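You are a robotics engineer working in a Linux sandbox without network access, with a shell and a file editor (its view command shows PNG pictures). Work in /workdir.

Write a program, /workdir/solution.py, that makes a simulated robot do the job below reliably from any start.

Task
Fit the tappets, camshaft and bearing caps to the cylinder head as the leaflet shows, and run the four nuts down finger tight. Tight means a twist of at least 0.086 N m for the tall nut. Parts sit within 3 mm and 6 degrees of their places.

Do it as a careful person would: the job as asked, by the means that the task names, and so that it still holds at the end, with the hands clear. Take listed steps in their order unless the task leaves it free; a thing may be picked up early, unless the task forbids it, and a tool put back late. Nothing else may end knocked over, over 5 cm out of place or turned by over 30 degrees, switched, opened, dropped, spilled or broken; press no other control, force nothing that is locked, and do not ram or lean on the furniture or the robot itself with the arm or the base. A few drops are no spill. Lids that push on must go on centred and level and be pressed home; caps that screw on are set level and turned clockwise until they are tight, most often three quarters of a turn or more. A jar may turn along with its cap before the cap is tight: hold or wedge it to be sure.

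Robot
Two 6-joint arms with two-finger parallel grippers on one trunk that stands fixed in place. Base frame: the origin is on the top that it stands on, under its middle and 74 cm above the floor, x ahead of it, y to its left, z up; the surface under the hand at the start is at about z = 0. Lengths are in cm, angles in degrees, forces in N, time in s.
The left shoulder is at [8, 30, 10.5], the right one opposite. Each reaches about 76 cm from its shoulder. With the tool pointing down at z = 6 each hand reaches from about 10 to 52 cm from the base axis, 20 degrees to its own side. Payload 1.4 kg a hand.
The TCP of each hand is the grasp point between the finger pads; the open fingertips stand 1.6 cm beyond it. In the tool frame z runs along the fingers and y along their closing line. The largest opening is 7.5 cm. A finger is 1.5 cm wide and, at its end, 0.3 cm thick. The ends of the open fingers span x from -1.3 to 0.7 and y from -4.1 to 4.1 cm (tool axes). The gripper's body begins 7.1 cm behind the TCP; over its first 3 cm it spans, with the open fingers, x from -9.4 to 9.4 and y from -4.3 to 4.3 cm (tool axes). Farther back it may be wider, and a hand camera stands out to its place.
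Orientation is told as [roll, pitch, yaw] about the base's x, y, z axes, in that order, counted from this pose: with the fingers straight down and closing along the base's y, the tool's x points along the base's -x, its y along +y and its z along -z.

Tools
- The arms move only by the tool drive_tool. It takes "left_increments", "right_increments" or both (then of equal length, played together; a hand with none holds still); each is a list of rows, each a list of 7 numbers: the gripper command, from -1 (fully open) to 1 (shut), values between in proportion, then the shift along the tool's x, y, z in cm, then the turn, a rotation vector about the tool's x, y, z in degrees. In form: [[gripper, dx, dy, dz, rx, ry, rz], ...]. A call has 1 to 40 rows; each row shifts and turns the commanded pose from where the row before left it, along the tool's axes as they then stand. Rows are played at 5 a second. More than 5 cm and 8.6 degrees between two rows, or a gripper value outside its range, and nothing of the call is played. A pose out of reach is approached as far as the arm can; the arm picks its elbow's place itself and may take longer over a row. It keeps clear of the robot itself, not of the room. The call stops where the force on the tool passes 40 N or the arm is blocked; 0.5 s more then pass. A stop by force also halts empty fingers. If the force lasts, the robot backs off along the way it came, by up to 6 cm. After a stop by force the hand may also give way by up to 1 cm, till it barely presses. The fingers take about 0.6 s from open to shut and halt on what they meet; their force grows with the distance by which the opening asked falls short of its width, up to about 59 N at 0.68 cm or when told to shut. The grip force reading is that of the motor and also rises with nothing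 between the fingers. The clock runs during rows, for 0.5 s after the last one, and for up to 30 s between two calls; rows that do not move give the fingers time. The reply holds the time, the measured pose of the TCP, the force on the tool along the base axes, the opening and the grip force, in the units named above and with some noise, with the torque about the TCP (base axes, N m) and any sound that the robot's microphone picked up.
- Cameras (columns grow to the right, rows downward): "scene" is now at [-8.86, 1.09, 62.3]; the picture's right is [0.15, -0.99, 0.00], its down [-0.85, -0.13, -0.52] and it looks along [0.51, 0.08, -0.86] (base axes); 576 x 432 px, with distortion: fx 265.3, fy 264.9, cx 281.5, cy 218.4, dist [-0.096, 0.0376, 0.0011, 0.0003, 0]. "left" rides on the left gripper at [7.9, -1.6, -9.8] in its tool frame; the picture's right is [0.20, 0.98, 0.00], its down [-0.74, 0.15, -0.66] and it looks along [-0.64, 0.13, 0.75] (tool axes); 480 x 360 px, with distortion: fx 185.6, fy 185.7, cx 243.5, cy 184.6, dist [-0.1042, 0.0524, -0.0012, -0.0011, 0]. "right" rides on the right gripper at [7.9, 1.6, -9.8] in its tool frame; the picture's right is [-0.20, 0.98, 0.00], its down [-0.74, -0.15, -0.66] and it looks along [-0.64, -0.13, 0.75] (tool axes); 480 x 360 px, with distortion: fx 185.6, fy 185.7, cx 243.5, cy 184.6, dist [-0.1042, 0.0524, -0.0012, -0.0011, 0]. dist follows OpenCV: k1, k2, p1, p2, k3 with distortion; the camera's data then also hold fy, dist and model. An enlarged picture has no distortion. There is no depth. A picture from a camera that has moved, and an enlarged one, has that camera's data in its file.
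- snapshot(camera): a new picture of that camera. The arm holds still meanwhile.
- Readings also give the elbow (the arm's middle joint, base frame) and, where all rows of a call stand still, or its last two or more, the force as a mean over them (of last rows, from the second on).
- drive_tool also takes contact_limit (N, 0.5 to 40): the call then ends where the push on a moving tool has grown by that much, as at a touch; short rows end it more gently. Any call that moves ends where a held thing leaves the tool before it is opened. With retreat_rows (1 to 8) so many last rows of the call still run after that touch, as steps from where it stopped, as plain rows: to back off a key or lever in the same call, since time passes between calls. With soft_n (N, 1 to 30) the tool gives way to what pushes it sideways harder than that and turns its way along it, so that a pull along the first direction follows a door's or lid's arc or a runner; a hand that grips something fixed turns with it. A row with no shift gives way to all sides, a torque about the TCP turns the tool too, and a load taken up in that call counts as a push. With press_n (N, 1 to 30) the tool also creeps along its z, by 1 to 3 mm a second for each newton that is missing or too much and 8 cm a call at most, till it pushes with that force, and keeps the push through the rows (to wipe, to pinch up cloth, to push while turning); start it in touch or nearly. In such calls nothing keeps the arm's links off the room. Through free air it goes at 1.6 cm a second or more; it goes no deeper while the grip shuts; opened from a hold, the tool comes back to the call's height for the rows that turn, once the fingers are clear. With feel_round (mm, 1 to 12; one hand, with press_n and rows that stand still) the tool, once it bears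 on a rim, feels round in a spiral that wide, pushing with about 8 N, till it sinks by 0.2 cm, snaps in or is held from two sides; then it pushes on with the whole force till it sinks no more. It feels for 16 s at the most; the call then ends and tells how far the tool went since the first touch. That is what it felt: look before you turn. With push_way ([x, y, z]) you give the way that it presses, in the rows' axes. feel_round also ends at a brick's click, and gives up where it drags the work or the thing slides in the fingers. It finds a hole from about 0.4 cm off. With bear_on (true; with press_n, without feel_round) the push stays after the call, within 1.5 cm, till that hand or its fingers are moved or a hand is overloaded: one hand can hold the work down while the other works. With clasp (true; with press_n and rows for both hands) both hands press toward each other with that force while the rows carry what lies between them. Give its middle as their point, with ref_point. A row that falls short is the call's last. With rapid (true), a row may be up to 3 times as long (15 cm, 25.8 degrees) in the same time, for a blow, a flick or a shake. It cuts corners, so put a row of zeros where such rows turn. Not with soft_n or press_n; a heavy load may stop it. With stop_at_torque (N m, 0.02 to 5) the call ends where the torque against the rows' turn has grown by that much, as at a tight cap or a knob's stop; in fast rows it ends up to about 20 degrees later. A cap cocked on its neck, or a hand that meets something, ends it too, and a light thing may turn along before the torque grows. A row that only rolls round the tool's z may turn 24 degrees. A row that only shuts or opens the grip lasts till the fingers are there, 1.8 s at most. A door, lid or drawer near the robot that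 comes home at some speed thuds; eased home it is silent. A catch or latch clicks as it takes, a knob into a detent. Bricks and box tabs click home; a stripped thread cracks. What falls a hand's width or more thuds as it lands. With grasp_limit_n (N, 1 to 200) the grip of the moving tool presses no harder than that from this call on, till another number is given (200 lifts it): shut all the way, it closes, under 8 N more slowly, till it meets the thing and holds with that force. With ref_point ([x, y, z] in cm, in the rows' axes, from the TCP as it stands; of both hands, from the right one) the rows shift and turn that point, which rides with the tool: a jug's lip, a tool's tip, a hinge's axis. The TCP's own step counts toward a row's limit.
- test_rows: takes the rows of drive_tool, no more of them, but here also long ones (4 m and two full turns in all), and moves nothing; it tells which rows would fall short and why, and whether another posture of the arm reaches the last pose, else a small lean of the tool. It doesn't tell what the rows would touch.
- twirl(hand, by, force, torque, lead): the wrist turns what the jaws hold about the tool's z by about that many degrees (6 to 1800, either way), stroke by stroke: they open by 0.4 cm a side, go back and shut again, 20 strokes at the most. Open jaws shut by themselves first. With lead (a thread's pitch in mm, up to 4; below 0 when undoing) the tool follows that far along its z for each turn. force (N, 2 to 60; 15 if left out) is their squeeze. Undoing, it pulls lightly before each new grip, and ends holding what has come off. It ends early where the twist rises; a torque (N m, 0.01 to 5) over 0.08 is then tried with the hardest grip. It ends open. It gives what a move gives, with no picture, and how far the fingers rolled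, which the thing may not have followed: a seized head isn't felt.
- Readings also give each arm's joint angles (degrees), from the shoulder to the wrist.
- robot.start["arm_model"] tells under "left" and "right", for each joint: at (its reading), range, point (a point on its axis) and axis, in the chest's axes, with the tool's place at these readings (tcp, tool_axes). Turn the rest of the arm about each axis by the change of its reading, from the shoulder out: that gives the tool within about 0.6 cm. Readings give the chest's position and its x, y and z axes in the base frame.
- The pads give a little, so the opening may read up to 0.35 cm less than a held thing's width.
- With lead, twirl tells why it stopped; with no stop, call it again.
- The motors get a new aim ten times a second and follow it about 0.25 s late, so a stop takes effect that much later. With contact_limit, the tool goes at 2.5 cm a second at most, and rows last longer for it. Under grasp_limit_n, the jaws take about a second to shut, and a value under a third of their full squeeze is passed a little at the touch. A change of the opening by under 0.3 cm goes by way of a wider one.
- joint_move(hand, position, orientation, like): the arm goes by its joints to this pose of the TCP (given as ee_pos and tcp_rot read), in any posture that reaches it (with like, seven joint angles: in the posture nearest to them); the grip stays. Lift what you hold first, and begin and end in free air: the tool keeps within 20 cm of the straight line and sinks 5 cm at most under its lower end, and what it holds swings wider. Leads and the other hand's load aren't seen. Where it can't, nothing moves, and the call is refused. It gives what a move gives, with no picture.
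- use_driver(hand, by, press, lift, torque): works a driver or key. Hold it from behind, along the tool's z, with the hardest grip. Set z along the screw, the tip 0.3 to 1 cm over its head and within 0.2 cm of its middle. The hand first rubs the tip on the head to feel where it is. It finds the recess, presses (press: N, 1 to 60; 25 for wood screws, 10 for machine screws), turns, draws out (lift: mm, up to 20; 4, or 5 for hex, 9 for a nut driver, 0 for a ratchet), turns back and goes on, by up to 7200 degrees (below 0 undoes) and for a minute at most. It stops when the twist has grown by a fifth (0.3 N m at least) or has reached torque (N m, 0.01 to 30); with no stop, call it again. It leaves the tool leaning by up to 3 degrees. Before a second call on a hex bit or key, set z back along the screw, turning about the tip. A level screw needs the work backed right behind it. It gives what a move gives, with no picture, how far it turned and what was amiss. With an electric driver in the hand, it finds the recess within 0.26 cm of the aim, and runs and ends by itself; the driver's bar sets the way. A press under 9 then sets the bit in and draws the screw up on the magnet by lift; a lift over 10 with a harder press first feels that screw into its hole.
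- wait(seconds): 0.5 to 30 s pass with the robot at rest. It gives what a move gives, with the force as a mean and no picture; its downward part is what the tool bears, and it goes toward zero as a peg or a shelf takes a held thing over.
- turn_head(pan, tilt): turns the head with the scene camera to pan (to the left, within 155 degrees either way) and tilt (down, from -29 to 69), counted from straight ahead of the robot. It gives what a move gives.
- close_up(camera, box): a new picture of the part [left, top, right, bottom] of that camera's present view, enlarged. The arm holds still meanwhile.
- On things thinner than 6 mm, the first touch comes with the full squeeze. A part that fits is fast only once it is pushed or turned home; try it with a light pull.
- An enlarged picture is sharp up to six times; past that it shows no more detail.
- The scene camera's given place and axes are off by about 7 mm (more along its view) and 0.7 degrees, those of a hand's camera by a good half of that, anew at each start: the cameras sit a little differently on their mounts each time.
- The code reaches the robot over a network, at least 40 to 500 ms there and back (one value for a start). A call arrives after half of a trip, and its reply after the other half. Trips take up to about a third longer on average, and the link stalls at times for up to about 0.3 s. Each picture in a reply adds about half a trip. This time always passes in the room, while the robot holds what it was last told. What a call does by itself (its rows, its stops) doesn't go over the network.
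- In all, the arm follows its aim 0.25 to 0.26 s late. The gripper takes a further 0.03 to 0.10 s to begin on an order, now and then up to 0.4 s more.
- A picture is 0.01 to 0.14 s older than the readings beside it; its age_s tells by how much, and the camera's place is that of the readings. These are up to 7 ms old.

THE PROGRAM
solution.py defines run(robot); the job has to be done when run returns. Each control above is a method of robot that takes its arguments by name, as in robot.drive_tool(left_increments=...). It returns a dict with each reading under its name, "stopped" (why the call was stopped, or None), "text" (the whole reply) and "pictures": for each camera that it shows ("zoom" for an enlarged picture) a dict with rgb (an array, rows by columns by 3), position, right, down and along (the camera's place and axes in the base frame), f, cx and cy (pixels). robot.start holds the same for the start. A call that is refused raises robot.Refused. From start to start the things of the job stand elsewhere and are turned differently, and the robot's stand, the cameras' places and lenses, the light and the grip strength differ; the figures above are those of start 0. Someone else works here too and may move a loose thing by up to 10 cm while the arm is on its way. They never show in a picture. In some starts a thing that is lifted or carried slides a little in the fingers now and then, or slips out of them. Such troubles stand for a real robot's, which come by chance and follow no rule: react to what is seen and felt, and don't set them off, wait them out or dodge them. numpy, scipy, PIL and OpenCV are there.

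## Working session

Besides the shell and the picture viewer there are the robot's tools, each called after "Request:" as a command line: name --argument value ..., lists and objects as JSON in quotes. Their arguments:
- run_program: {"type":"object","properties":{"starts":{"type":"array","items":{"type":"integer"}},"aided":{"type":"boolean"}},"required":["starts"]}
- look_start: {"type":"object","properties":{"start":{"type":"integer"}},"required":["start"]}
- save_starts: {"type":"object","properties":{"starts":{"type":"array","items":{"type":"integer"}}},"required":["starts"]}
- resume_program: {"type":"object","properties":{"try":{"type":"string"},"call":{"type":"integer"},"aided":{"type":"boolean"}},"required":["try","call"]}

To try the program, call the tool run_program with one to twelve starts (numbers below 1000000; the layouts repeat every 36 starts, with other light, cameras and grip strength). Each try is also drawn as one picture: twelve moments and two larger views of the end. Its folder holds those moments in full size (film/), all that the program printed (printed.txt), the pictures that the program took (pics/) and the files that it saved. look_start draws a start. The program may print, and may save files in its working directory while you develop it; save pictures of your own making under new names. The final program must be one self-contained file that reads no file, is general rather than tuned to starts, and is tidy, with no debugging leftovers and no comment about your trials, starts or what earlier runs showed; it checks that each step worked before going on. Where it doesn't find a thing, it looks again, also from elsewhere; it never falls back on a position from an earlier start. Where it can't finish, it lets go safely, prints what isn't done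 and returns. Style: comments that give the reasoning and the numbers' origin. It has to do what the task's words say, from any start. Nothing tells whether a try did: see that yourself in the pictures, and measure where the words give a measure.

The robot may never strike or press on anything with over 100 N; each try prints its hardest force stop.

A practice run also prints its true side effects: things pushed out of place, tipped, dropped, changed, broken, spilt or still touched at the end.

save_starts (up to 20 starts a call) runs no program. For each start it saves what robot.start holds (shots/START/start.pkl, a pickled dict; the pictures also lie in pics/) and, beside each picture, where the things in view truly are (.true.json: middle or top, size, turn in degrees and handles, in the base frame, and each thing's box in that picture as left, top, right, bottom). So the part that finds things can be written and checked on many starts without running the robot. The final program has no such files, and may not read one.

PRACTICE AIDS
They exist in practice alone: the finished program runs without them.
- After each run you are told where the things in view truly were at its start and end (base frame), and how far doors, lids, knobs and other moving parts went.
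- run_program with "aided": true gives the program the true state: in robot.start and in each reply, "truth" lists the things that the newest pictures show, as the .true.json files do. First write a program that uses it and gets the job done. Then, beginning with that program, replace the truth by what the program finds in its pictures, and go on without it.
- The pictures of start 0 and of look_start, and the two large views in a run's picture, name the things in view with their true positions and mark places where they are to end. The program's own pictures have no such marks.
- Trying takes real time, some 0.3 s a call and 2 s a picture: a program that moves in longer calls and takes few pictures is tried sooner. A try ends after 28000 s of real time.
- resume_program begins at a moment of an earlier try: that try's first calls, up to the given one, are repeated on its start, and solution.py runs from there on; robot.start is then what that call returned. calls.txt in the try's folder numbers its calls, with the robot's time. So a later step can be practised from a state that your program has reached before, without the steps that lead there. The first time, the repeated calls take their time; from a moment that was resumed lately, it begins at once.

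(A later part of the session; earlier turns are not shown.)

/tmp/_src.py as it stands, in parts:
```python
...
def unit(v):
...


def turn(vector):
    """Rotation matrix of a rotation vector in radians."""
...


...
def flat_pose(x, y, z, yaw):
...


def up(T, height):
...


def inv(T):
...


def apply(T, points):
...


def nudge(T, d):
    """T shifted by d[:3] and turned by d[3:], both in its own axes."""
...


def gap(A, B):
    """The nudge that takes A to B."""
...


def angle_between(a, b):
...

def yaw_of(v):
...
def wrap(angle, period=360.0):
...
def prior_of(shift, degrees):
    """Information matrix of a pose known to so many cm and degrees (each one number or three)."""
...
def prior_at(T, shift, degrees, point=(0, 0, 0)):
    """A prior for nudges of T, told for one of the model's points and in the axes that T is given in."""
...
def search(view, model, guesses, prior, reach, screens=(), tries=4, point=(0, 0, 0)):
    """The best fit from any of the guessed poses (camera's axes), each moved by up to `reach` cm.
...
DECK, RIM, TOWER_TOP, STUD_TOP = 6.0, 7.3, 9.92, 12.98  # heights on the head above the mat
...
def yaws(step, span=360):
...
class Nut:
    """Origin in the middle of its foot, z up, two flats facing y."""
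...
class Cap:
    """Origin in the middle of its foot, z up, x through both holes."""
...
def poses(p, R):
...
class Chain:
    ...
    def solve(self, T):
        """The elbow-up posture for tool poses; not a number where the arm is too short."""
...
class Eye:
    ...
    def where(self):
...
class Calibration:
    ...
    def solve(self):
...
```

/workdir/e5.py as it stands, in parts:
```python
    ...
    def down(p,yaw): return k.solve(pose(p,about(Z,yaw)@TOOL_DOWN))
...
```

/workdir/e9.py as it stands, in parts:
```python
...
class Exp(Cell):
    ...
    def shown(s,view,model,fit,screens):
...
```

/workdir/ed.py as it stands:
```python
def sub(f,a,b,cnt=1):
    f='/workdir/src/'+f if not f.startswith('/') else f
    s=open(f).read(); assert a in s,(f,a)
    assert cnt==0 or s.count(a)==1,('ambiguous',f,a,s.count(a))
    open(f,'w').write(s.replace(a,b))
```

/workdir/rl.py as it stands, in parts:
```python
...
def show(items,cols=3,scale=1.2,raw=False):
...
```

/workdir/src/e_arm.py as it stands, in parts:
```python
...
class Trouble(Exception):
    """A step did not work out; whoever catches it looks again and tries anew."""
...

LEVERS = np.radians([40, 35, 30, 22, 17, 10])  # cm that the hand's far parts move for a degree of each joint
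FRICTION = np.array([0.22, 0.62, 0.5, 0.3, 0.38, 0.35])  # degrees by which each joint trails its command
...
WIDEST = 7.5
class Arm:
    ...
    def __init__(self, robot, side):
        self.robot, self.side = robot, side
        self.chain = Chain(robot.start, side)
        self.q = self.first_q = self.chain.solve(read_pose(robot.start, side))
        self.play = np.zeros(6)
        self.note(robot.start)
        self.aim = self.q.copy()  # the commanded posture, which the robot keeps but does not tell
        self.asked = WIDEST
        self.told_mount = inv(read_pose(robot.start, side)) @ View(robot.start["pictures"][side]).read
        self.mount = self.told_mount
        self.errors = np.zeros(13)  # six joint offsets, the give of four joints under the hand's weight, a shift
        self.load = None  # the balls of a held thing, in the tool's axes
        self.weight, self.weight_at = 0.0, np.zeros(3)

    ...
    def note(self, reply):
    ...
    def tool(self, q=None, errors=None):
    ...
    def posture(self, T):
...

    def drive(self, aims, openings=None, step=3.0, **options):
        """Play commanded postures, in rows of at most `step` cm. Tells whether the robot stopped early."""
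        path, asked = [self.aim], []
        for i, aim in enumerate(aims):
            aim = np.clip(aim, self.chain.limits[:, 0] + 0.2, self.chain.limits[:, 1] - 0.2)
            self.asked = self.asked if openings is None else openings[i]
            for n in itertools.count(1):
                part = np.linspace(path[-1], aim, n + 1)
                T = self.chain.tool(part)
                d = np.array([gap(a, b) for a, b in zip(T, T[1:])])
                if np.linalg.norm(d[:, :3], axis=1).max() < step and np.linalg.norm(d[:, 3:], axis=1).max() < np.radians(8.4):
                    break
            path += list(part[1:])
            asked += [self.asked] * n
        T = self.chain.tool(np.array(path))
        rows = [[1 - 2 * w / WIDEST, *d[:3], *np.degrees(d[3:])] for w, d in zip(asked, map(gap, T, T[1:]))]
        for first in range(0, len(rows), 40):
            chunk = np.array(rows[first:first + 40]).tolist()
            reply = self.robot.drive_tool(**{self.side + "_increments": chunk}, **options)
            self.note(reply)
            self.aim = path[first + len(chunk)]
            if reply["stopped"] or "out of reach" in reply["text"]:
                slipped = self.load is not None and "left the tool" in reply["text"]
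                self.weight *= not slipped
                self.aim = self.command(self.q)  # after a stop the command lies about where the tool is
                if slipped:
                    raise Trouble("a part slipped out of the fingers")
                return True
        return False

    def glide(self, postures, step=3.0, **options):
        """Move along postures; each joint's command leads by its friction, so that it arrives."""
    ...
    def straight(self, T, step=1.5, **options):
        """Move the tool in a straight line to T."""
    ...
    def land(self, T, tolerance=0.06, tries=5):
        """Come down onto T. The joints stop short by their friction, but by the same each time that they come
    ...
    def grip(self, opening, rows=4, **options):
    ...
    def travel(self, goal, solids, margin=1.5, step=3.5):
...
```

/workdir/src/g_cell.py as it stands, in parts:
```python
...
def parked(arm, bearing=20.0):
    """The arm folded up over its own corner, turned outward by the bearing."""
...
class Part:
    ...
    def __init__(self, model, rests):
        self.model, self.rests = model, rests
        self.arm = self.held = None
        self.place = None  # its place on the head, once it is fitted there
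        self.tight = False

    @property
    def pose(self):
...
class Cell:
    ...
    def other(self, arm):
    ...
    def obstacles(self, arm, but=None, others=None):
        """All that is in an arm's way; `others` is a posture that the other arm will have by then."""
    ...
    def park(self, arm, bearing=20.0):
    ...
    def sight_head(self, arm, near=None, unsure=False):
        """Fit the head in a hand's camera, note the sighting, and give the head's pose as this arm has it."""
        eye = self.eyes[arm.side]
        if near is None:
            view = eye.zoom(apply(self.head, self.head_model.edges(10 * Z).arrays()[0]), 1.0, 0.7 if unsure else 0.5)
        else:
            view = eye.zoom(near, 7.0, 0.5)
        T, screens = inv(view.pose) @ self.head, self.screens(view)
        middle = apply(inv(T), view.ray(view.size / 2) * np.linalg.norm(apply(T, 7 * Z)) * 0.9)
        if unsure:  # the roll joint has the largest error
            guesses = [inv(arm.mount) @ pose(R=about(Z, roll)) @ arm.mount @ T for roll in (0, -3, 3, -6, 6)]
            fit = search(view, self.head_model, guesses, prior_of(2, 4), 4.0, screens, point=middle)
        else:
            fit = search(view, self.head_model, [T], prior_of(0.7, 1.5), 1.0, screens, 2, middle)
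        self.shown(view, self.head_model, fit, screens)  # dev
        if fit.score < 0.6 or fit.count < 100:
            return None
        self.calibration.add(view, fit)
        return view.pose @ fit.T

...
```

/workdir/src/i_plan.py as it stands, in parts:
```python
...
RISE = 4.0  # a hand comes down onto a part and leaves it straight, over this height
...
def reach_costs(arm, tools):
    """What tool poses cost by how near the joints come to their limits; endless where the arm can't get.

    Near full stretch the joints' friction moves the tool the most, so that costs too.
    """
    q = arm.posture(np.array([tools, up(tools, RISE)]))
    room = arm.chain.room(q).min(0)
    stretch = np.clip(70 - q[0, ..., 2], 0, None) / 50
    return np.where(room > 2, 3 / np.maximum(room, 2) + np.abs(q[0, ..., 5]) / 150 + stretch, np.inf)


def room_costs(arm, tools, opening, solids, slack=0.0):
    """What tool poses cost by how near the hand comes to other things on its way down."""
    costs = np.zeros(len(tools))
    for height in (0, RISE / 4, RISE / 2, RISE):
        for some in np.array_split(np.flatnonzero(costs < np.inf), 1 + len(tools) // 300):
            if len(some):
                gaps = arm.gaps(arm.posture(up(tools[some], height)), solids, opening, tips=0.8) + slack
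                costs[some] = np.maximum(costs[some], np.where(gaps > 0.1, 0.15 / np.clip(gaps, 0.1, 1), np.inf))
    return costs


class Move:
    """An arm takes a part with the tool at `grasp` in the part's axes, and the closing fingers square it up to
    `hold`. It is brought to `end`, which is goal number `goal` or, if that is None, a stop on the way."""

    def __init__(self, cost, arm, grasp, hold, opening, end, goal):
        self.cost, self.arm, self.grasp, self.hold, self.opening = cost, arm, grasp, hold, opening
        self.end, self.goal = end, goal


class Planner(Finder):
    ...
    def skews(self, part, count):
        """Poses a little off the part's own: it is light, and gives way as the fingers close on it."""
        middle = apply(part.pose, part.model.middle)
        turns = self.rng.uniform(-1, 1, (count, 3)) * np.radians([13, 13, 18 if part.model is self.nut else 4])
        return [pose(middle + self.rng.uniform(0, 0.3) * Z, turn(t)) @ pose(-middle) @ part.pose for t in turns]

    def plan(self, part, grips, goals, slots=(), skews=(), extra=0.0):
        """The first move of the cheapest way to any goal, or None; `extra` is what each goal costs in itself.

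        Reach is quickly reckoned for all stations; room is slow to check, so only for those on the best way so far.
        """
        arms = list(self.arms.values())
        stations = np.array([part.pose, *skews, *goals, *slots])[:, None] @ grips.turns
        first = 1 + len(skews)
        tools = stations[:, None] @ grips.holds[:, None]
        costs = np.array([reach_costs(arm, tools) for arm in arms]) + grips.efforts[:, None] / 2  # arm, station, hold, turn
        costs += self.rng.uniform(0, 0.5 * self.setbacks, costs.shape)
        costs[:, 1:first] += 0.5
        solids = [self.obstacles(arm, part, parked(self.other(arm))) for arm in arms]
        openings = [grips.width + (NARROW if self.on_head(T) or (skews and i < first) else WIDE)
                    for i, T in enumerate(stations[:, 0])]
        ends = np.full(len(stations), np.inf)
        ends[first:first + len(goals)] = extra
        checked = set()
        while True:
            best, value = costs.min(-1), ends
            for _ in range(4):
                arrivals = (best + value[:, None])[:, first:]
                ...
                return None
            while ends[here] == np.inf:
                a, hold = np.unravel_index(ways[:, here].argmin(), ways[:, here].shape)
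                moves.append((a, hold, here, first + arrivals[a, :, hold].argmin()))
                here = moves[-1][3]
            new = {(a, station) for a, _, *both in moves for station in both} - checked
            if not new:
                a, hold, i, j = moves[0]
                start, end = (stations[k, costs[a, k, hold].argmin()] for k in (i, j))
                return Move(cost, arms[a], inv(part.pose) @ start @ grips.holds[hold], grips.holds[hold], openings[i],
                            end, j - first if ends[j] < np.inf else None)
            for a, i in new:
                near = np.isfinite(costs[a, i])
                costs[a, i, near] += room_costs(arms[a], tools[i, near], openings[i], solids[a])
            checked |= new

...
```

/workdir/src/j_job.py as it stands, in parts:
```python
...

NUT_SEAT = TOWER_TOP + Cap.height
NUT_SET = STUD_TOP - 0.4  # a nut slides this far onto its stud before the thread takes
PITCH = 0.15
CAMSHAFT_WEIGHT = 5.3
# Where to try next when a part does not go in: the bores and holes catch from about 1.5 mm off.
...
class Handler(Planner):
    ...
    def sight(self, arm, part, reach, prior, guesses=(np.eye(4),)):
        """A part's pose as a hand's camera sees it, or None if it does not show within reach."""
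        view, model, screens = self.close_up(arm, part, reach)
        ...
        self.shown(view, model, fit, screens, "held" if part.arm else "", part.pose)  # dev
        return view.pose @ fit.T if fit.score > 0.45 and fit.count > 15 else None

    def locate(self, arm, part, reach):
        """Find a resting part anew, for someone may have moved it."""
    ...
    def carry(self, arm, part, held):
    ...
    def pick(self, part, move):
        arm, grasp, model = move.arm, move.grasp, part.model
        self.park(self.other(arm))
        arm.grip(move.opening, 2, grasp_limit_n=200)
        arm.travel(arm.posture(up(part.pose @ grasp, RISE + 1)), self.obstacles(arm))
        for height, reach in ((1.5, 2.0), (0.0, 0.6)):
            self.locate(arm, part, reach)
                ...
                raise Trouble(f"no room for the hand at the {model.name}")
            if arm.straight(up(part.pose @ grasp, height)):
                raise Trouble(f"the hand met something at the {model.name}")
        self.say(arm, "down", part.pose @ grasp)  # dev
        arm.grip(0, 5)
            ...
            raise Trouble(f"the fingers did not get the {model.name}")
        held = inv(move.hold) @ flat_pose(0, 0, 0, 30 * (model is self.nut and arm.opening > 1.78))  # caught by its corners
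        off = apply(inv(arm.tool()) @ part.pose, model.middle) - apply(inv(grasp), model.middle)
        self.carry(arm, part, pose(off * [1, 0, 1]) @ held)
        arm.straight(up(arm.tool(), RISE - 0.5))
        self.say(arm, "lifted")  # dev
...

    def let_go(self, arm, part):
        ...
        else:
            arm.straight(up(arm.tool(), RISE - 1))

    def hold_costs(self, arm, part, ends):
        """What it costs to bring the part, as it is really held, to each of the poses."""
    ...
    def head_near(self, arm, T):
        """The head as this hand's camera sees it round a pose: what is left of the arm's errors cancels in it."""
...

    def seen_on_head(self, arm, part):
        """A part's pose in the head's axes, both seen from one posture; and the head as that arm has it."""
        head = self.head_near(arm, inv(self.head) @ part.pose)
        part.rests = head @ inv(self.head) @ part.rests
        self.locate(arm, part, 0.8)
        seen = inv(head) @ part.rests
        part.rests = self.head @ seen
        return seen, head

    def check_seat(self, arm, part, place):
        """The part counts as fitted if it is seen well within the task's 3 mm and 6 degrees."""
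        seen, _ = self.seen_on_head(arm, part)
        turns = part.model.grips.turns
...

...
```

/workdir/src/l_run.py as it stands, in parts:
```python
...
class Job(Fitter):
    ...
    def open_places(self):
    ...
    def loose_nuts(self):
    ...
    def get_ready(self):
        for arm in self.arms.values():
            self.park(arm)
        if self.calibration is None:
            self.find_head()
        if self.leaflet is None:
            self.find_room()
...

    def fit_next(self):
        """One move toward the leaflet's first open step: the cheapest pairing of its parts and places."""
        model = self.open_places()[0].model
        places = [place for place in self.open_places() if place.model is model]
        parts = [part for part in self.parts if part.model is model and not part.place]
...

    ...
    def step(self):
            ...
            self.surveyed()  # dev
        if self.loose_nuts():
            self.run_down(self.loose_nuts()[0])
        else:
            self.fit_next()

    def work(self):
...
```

```bash
cd /workdir && cat > p1.py <<'E'
from ed import sub
# --- rows
sub('e_arm.py','''        T = self.chain.tool(np.array(path))
        rows = [[1 - 2 * w / WIDEST, *d[:3], *np.degrees(d[3:])] for w, d in zip(asked, map(gap, T, T[1:]))]
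        for first in range(0, len(rows), 40):
            chunk = np.array(rows[first:first + 40]).tolist()
''','''        rows, self.left_over = self.rows(path, asked)
        for first in range(0, len(rows), 40):
            chunk = rows[first:first + 40]
''')
sub('e_arm.py','''    def drive(self, aims,''','''    def rows(self, postures, openings):
        """The rows through postures, and what their rounding leaves over. The robot counts in hundredths, and
        rows add up, so each row makes good the rounding of the one before."""
        tools, scale = self.chain.tool(np.array(postures)), np.r_[1, 1, 1, np.degrees([1, 1, 1])]
        T, rows = tools[0] @ self.left_over, []
        for target, opening in zip(tools[1:], openings):
            row = (gap(T, target) * scale).round(2)
            T = nudge(T, row / scale)
            rows.append([float(1 - 2 * opening / WIDEST), *row.tolist()])
        return rows, inv(tools[-1]) @ T

    def allows(self, postures, opening):
        """Whether the robot's own guard against touching itself lets the arm go through these postures."""
        path = np.r_[np.linspace(self.aim, postures[0], 7), postures[1:]]
        reply = self.robot.test_rows(**{self.side + "_increments": self.rows(path, [opening] * len(path))[0]})
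        return f"{len(path) - 1} (row" not in reply["text"]

    def drive(self, aims,''')
sub('e_arm.py','''        self.asked = WIDEST
''','''        self.asked, self.left_over = WIDEST, np.eye(4)
''')
sub('e_arm.py','''LEVERS = np.radians(''','''def drawn_back(T, distance):
    """Tool poses moved as nearly upward as they can be without a finger brushing what lies between the two."""
    way = unit(Z - T[..., 2:3, 1] * T[..., :3, 1])
    return poses(T[..., :3, 3] + distance * way, T[..., :3, :3])


LEVERS = np.radians(''')
# --- models
sub('g_cell.py','''        self.tight = False
''','''        self.snug = self.tight = False  # of a nut: the twist has begun to rise, and has been checked
''')
sub('g_cell.py','''            fit = search(view, self.head_model, [T], prior_of(0.7, 1.5), 1.0, screens, 2, middle)
        self.shown(view, self.head_model, fit, screens)  # dev
        if fit.score < 0.6 or fit.count < 100:
''','''            # Fitted parts may hide most of it; the calibration then has to make up for what does not show.
            point = middle if near is None else apply(inv(self.head), near)
            prior = prior_of(0.7, 1.5) if near is None else prior_at(T, 0.15, 0.5, point)
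            fit = search(view, self.head_model, [T], prior, 1.0 if near is None else 0.5, screens, 2, point)
        self.shown(view, self.head_model, fit, screens)  # dev
        if fit.score < 0.6 or fit.count < (100 if near is None else 20):
''')
# --- planner
sub('i_plan.py','''    Near full stretch the joints' friction moves the tool the most, so that costs too.
    """
    q = arm.posture(np.array([tools, up(tools, RISE)]))
    room = arm.chain.room(q).min(0)
    stretch = np.clip(70 - q[0, ..., 2], 0, None) / 50
    return np.where(room > 2, 3 / np.maximum(room, 2) + np.abs(q[0, ..., 5]) / 150 + stretch, np.inf)
''','''    Near full stretch the joints' friction moves the tool the most, so that costs too, and so does a low hand.
    """
    q = arm.posture(np.array([tools, up(tools, RISE), drawn_back(tools, RISE)]))
    room = arm.chain.room(q).min(0)
    stretch = np.clip(70 - q[0, ..., 2], 0, None) / 50
    low = np.clip(np.degrees(np.arccos(np.clip(-tools[..., 2, 2], -1, 1))) - 30, 0, None) / 20
    return np.where(room > 2, 3 / np.maximum(room, 2) + np.abs(q[0, ..., 5]) / 150 + stretch + low, np.inf)
''')
sub('i_plan.py','''    """What tool poses cost by how near the hand comes to other things on its way down."""
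    costs = np.zeros(len(tools))
    for height in (0, RISE / 4, RISE / 2, RISE):
        for some in np.array_split(np.flatnonzero(costs < np.inf), 1 + len(tools) // 300):
            if len(some):
                gaps = arm.gaps(arm.posture(up(tools[some], height)), solids, opening, tips=0.8) + slack
''','''    """What tool poses cost by how near the hand comes to other things on its way down and up."""
    costs, slanting = np.zeros(len(tools)), np.abs(tools[:, 2, 1]) > 0.05
    for way, height in [(up, 0), *itertools.product((up, drawn_back), (RISE / 4, RISE / 2, RISE))]:
        for some in np.array_split(np.flatnonzero((costs < np.inf) & (slanting | (way is up))), 1 + len(tools) // 300):
            if len(some):
                gaps = arm.gaps(arm.posture(way(tools[some], height)), solids, opening, tips=0.8) + slack
''')
sub('i_plan.py','''    """An arm takes a part with the tool at `grasp` in the part's axes, and the closing fingers square it up to
    `hold`. It is brought to `end`, which is goal number `goal` or, if that is None, a stop on the way."""

    def __init__(self, cost, arm, grasp, hold, opening, end, goal):
        self.cost, self.arm, self.grasp, self.hold, self.opening = cost, arm, grasp, hold, opening
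        self.end, self.goal = end, goal
''','''    """An arm takes a part with the tool at `grasp` in the part's axes, which is about `hold` in those axes after
    their `turn`. It is brought to `end`, which is goal number `goal` or, if that is None, a stop on the way."""

    def __init__(self, cost, arm, grasp, turn, hold, opening, end, goal):
        self.cost, self.arm, self.grasp, self.turn, self.hold = cost, arm, grasp, turn, hold
        self.opening, self.end, self.goal = opening, end, goal
''')
sub('i_plan.py','''        """Poses a little off the part's own: it is light, and gives way as the fingers close on it."""
        middle''','''        """Poses a little off the part's own, for a tight spot: a light part gives way as the fingers close on it."""
        if part.model is self.camshaft:
            return [part.pose]
        middle''')
sub('i_plan.py','''    def plan(self, part''','''    def allowed(self, arm, tool, opening):
        """Close to the robot's own feet, ask it whether it would go there, and a little nearer still."""
        feet = np.array([np.zeros(3)] + [other.chain.base for other in self.arms.values()]) - tool[:3, 3]
        toward = feet[np.linalg.norm(feet, axis=1).argmin()]
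        if np.linalg.norm(toward) > 24:
            return True
        nearer = pose(0.3 * unit(toward)) @ tool
        return arm.allows(arm.posture(np.array([drawn_back(tool, RISE), nearer])), opening)

    def plan(self, part''')
sub('i_plan.py','''                start, end = (stations[k, costs[a, k, hold].argmin()] for k in (i, j))
                return Move(cost, arms[a], inv(part.pose) @ start @ grips.holds[hold], grips.holds[hold], openings[i],
                            end, j - first if ends[j] < np.inf else None)
''','''                start, end = ((k, hold, costs[a, k, hold].argmin()) for k in (i, j))
                barred = [at for at in (start, end) if not self.allowed(arms[a], tools[at], openings[at[0]])]
                if not barred:
                    return Move(cost, arms[a], inv(part.pose) @ tools[start], grips.turns[start[2]], grips.holds[hold],
                                openings[i], stations[j, end[2]], j - first if ends[j] < np.inf else None)
                costs[a][barred[0]] = np.inf
''')
sub('i_plan.py','''        solids = [self.obstacles(arm, part, parked(self.other(arm))) for arm in arms]
''','''        solids = [self.obstacles(arm, part) for arm in arms]
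''')
# --- handling
sub('j_job.py','''NUT_SEAT = TOWER_TOP + Cap.height
''','''NUT_SEAT = 11.8  # the top of a seated cap
''')
sub('j_job.py','PITCH = 0.15\n','PITCH = 0.125\n')
sub('j_job.py','''        return view.pose @ fit.T if fit.score > 0.45 and fit.count > 15 else None
''','''        # A bright tappet mirrors what is round it, so it may match less well than the other parts do.
        enough = 0.62 if part.arm else 0.45 if part.model is self.large else 0.55
        return view.pose @ fit.T if fit.score > enough and fit.count > 15 else None
''')
sub('j_job.py','''        arm.travel(arm.posture(up(part.pose @ grasp, RISE + 1)), self.obstacles(arm))
''','''        arm.travel(arm.posture(drawn_back(part.pose @ grasp, RISE)), self.obstacles(arm))
''')
sub('j_job.py','''            if arm.straight(up(part.pose @ grasp, height)):
                raise Trouble(f"the hand met something at the {model.name}")
''','''            target = drawn_back(part.pose @ grasp, height)
            if arm.straight(target) or np.linalg.norm((arm.tool() - target)[:3, 3]) > 0.9:
                raise Trouble(f"the hand met something at the {model.name}")
''')
sub('j_job.py','''        held = inv(move.hold) @ flat_pose(0, 0, 0, 30 * (model is self.nut and arm.opening > 1.78))  # caught by its corners
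        off = apply(inv(arm.tool()) @ part.pose, model.middle) - apply(inv(grasp), model.middle)
        self.carry(arm, part, pose(off * [1, 0, 1]) @ held)
''','''        # The closing fingers have squared the part up and centred it; a nut may have been caught by its corners.
        held = inv(arm.tool()) @ part.pose @ move.turn
        middle = apply(held, move.hold[:3, 3])
        held = pose(middle * [1, 0, 1], turn(np.cross(held[:3, :3] @ move.hold[:3, 1], Y))) @ pose(-middle) @ held
        self.carry(arm, part, held @ flat_pose(0, 0, 0, 30 * (model is self.nut and arm.opening > 1.78)))
''')
sub('j_job.py','''        self.park(self.other(arm))
        arm.grip(move.opening''','''        arm.grip(move.opening''')
sub('j_job.py','''            arm.straight(up(arm.tool(), RISE - 1))

    def hold''','''            arm.straight(drawn_back(arm.tool(), RISE - 1))

    def hold''')
sub('j_job.py','''    def seen_on_head(self, arm, part):
        """A part's pose in the head's axes, both seen from one posture; and the head as that arm has it."""
        head = self.head_near(arm, inv(self.head) @ part.pose)
        part.rests = head @ inv(self.head) @ part.rests
        self.locate(arm, part, 0.8)
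        seen = inv(head) @ part.rests
        part.rests = self.head @ seen
''','''    def seen_on_head(self, arm, part, place):
        """A part's pose in the head's axes, both seen from one posture; and the head as that arm has it."""
        head = self.head_near(arm, place.seat)
        part.rests = head @ inv(self.head) @ part.rests
        self.locate(arm, part, 0.8)
        seen = inv(head) @ part.rests
        # One camera tells distance only to about 3 mm, so within that the part is taken to be over its place.
        ray = unit(seen[:3, 3] - apply(inv(head), self.eyes[arm.side].where()[:3, 3]))
        along = (place.seat - seen)[:2, 3] @ ray[:2] / (ray[:2] @ ray[:2] + 0.1)
        seen = pose(np.clip(along, -0.3, 0.3) * ray) @ seen
        part.rests = self.head @ seen
''')
sub('j_job.py','seen, _ = self.seen_on_head(arm, part)','seen, _ = self.seen_on_head(arm, part, place)')
sub('l_run.py','''        model = self.open_places()[0].model
''','''        for arm in self.arms.values():
            self.park(arm)
        self.calibration.solve()
        model = self.open_places()[0].model
''')
sub('l_run.py','''        if self.loose_nuts():
            self.run_down(self.loose_nuts()[0])
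        else:
            self.fit_next()
''','''        if not self.loose_nuts():
            self.fit_next()
        elif self.loose_nuts()[0].snug:
            self.tighten(self.loose_nuts()[0])
        else:
            self.run_down(self.loose_nuts()[0])
''')
E
python3 p1.py && cat > src/k_nuts.py <<'E'


# ---------------------------------------------------------------- running the nuts down

# The squeeze is the torque limit: a hexagon cams the fingers apart at no less than the squeeze times its side,
# 15 N x 0.98 cm = 0.147 N m, and with the pads' friction at about 0.22 N m. The task asks for 0.086 N m.
NUT_GRIP = 15.0
NUT_OPEN = 2.6  # clears the corners, 1.96 cm apart, as the fingers swing back


class Fitter(Handler):
    """Runs the nuts down. The wrist can't point straight down this high, so the leaning hand swings round the stud."""

    def choose_stroke(self, nut, spans):
        """The arm, the tool's pose on the nut at a stroke's start, and which of the spans (degrees) it has room for."""
        best = (np.inf,)
        holds = up(self.nut.grips.holds, 0.1)
        tools = yaws(15)[None] @ holds[:, None]
        low = up(nut.pose, NUT_SEAT - nut.pose[2, 3])
        for arm in self.arms.values():
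            costs = np.maximum(reach_costs(arm, nut.pose @ tools), reach_costs(arm, low @ tools))
            near = np.isfinite(costs)
            if near.any():
                solids = self.obstacles(arm, nut, parked(self.other(arm)))
                costs[near] += room_costs(arm, low @ tools[near], NUT_OPEN, solids)
            costs += self.nut.grips.efforts[:, None] + self.rng.uniform(0, 0.5 * self.setbacks, costs.shape)
            costs += 0.5 * (np.abs(arm.q - parked(arm)).max() < 3)  # the hand that is out anyway goes first
            for span in spans:
                worst = np.max([np.roll(costs, k, 1) for k in range(span // 15 + 1)], axis=0)[:, ::4] + 240 / span
                hold, start = np.unravel_index(worst.argmin(), worst.shape)
                if worst.min() < best[0]:
                    best = (worst.min(), arm, tools[hold, 4 * start], span)
        if best[0] == np.inf:
            raise Trouble("no hand has room to turn a nut")
        self.note("stroke", best[0], best[1].side, best[3], best[1].posture(nut.pose @ best[2]))  # dev
        return best[1:]

    def follow_nut(self, arm, nut):
        """Look at a nut on its stud, and give its pose as this arm has it."""
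        seen, head = self.seen_on_head(arm, nut, nut.place)
        self.note("   nut", seen[:3, 3] - nut.place.seat[:3, 3], yaw_of(seen[:3, 0]), angle_between(seen[:3, 2], Z), truth=nut)  # dev
        if np.linalg.norm((seen - nut.place.seat)[:2, 3]) > 0.3 or angle_between(seen[:3, 2], Z) > 8:
            raise Trouble("a nut does not sit on its stud")
        seen = flat_pose(*nut.place.seat[:2, 3], seen[2, 3], yaw_of(seen[:3, 0]))
        nut.rests = self.head @ seen
        return head @ seen

    def reach_nut(self, arm, nut, grasp):
        """Bring the open fingers round the nut, and give its pose as this arm has it."""
        self.park(self.other(arm))
        arm.grip(NUT_OPEN, 2)
        arm.travel(arm.posture(up(nut.pose @ grasp, 2.5)), self.obstacles(arm), 1.2)
        T = self.follow_nut(arm, nut)
        arm.straight(up(T @ grasp, 1.2))
        arm.land(T @ grasp, 0.1, 2)
        return T

    def swing(self, arm, T, grasp, start, end, pitch=0.0, **options):
        """Swing the hand round the nut at T, between two angles that count clockwise."""
        angles = np.linspace(start, end, 2 + abs(end - start) // 8)[1:]
        tools = np.array([T @ flat_pose(0, 0, -pitch * angle / 360, -angle) @ grasp for angle in angles])
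        return arm.glide(arm.posture(tools), **options)

    def leave_nut(self, arm, nut):
        arm.grip(NUT_OPEN, 2)
        arm.straight(up(arm.tool(), 2.5))
        self.follow_nut(arm, nut)

    def run_down(self, nut):
        """Turn the nut stroke by stroke until the twist rises, with a look at it after every second turn."""
        arm, grasp, span = self.choose_stroke(nut, (120, 60))
        T = self.reach_nut(arm, nut, grasp)
        while not nut.snug:
            before = nut.pose[2, 3]
            for _ in range(720 // span):
                arm.grip(0, 4, grasp_limit_n=NUT_GRIP)
                self.say(arm, "grip", T @ grasp)  # dev
                nut.snug = self.swing(arm, T, grasp, 0, span, PITCH, stop_at_torque=0.15) or arm.opening > Nut.across + 0.06
                if nut.snug:
                    self.say(arm, "snug")  # dev
                    break
                arm.grip(NUT_OPEN, 2)
                T, nut.rests = (up(at, -PITCH * span / 360) for at in (T, nut.rests))
                self.swing(arm, T, grasp, span, 0)
            else:
                T = self.follow_nut(arm, nut)
                if nut.pose[2, 3] > before - PITCH / 2:
                    if nut.pose[2, 3] > NUT_SET - PITCH:
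                        nut.place = None  # its thread has not taken, so it is set on anew
                    raise Trouble("a nut does not run down")
        self.leave_nut(arm, nut)

    def tighten(self, nut):
        """A last short stroke. The nut is tight if it forces the fingers apart, stays behind them and is seen to be down."""
        arm, grasp, _ = self.choose_stroke(nut, (30,))
        T = self.reach_nut(arm, nut, grasp)
        arm.grip(0, 5, grasp_limit_n=NUT_GRIP)
        before, opening = nut.pose, arm.opening
        self.swing(arm, T, grasp, 0, 22)
        forced = arm.opening - opening
        self.say(arm, "proved %.2f" % forced)  # dev
        self.leave_nut(arm, nut)
        turned = wrap(yaw_of(before[:3, 0]) - yaw_of(nut.pose[:3, 0]), 60)
        self.note("   turned", turned)  # dev
        if forced < 0.05 or turned > 16:
            nut.snug = turned < 20 and nut.pose[2, 3] < NUT_SEAT + 0.2
            raise Trouble("a nut still turns")
        if nut.pose[2, 3] > NUT_SEAT + 0.2:
            raise Trouble("a nut is stiff before it is down")
        nut.tight = True
E
./build.sh dev && grep -n "others" src/*.py
```

```text
2426 solution.py
src/e_arm.py:75:PLAY = np.array([0.135, 0, 0, 0, 0.035, 0.04])  # degrees by which a link trails its motor; weight holds the others
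src/e_arm.py:154:        """This arm as others have to see it."""
src/g_cell.py:109:    def obstacles(self, arm, but=None, others=None):
src/g_cell.py:110:        """All that is in an arm's way; `others` is a posture that the other arm will have by then."""
src/g_cell.py:112:        return self.fixtures() + loose + self.unknown + self.other(arm).solids(others)
```

```bash
cd /workdir && ls && wc -l src/*.py && cat build.sh && cat devtail.py && ./build.sh dev && python3 -c "import ast;ast.parse(open('solution.py').read())"
```

```text
__pycache__
ba0.py
build.sh
cal0.py
conv.py
cs0.py
dev.py
devrec.py
devtail.py
e1.py
e10.py
e11.py
e2.py
e3.py
e4.py
e5.py
e6.py
e7.py
e8.py
e9.py
ed.py
explib.py
fing0.py
fing1.py
fing2.py
fric0.py
headfit.py
hf2.py
kin0.py
mont.py
p1.py
parfit.py
pics
refl.py
rl.py
runs
shots
showfits.py
solution.py
src
st.py
start0
t0.py
t1.py
t10.py
t11.py
t12.py
t13.py
t14.py
t15.py
t16.py
t17.py
t18.py
t19.py
t2.py
t20.py
t21.py
t22.py
t23.py
t3.py
t4.py
t5.py
t6.py
t7.py
t8.py
t9.py
v
   158 src/a_geom.py
   263 src/b_vision.py
   327 src/c_models.py
   103 src/d_chain.py
   330 src/e_arm.py
   121 src/f_eyes.py
   211 src/g_cell.py
   256 src/h_find.py
   149 src/i_plan.py
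   210 src/j_job.py
   110 src/k_nuts.py
   129 src/l_run.py
  2367 total
#!/bin/bash
# build.sh dev [extra files] | final
cd /workdir
if [ "$1" = final ]; then cat src/*.py | grep -v '  # dev$' > solution.py; else shift; cat src/*.py devtail.py "$@" > solution.py; fi
python3 -m py_compile solution.py && wc -l solution.py


# ---- development tail (not part of the final program)
import pickle as _pickle, time as _time, os as _os, traceback as _tb
cv2.setNumThreads(1)
np.set_printoptions(precision=2,suppress=True,linewidth=220,floatmode='fixed',sign=' ')
def _pack(r):
    r=dict(r)
    if r.get('pictures'):
        r['pictures']={k:dict(p,rgb=cv2.imencode('.png',np.asarray(p['rgb']),[cv2.IMWRITE_PNG_COMPRESSION,1])[1]) for k,p in r['pictures'].items()}
    return r
class Recorder:
    def __init__(s,robot):
        s._robot=robot; s.start=robot.start; s.Refused=robot.Refused; s.count=0; s.things={}; s.last=robot.start; s.truth=robot.start.get('truth') or []; s.alltruth=list(s.truth)
        s.file=open('log.pkl','wb'); s.put(('start',{},_pack(robot.start)))
    def put(s,x): _pickle.dump(x,s.file); s.file.flush()
    def __getattr__(s,name):
        f=getattr(s._robot,name)
        def call(**kw):
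            r=f(**kw); s.count+=1; s.put((name,kw,_pack(r)))
            if r.get('pictures') and 'truth' in r: s.truth=r['truth']; s.alltruth+=r['truth']
            if 'time_s' in r: s.last=r
            if name=='drive_tool' and s.extra(): print('  ',s.count,'!!',s.extra())
            return r
        return call
    def extra(s): return [l for l in s.last['text'].split('\n') if l and not l.startswith(('time_s','left_','right_','chest','head pan')) and 'allow a turn' not in l]
def _note(s,*a,truth=None):
    t=''
    if truth is not None:
        m=apply(truth.pose,truth.model.middle)
        t=[(t['name'][:7],t['centre'],t['yaw'],t['tilt']) for t in s.robot.truth if truth.model.name.split()[-1] in t['name'] and np.linalg.norm(np.array(t['centre'])-m)<2.2]
    print(s.robot.count,'t%.0f'%s.robot.last['time_s'],*['%.2f'%x if isinstance(x,float) else x for x in a],t,flush=True)
def _shown(s,view,model,fit,screens,note='',guess=None):
    name=getattr(model,'name',type(model).__name__)
    s.robot.put(('fit',s.robot.count,dict(name=name,note=note,T=fit.T,pose=view.pose,score=fit.score,count=fit.count,screens=[(x.corners,x.planes) for x in screens],plain=getattr(model,'outline',None) is ANY)))
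    if name=='Head': guess=s.head
    g=''
    if guess is not None:
        d=gap(guess,view.pose@fit.T); g='%s %s'%(d[:3],np.degrees(d[3:]))
    print('    ',s.robot.count,view.eye.name,'sees',name,note,'%.2f'%fit.score,fit.count,g)
def _say(s,arm,what,T=None,twist=False):
    e='' if T is None else 'err %s %s'%((arm.tool()-T)[:3,3],np.degrees(gap(T,arm.tool())[3:]))
    if twist: e+=' twist %.3f M %s'%(np.linalg.solve(arm.chain.jacobian(arm.q).T,STIFFNESS*(arm.aim-arm.q))[5]/100,arm.moment)
    print('  ',s.robot.count,what,e,'F',arm.force.round(0),'op',arm.opening,s.robot.last[arm.side+'_finger_force'])
def _surveyed(s):
    s.note('survey: missing',[m.name for m in s.missing()],'head',s.head[:2,3],yaw_of(s.head[:3,0]),'cpu',_time.process_time())
    for p in s.parts:
        if p.place: continue
        m=apply(p.pose,p.model.middle); T=[t for t in s.robot.alltruth if p.model.name.split()[-1] in t['name'] and (p.model.name.split()[0] in t['name'])]
        t=min(T,key=lambda t:np.linalg.norm(m-t['centre'])) if T else None
        print('     ',p.model.name,m,'yaw %.0f tilt %.0f'%(yaw_of(p.pose[:3,1]),angle_between(p.pose[:3,2],Z)),t and (m-t['centre'],t['yaw'],t['tilt']))
def _troubled(s):
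    s.note('TROUBLE at',[f.name for f in _tb.extract_tb(__import__('sys').exc_info()[2])][1:],[(a.side,a.tool()[:3,3]) for a in s.arms.values()])
Cell.note=_note; Cell.shown=_shown; Cell.say=_say; Cell.surveyed=_surveyed; Cell.troubled=_troubled
_run=run
def run(robot):
    t=_time.time()
    try: _run(Recorder(robot))
    finally: print('real %.0f cpu %.0f'%(_time.time()-t,_time.process_time()))
2426 solution.py
```

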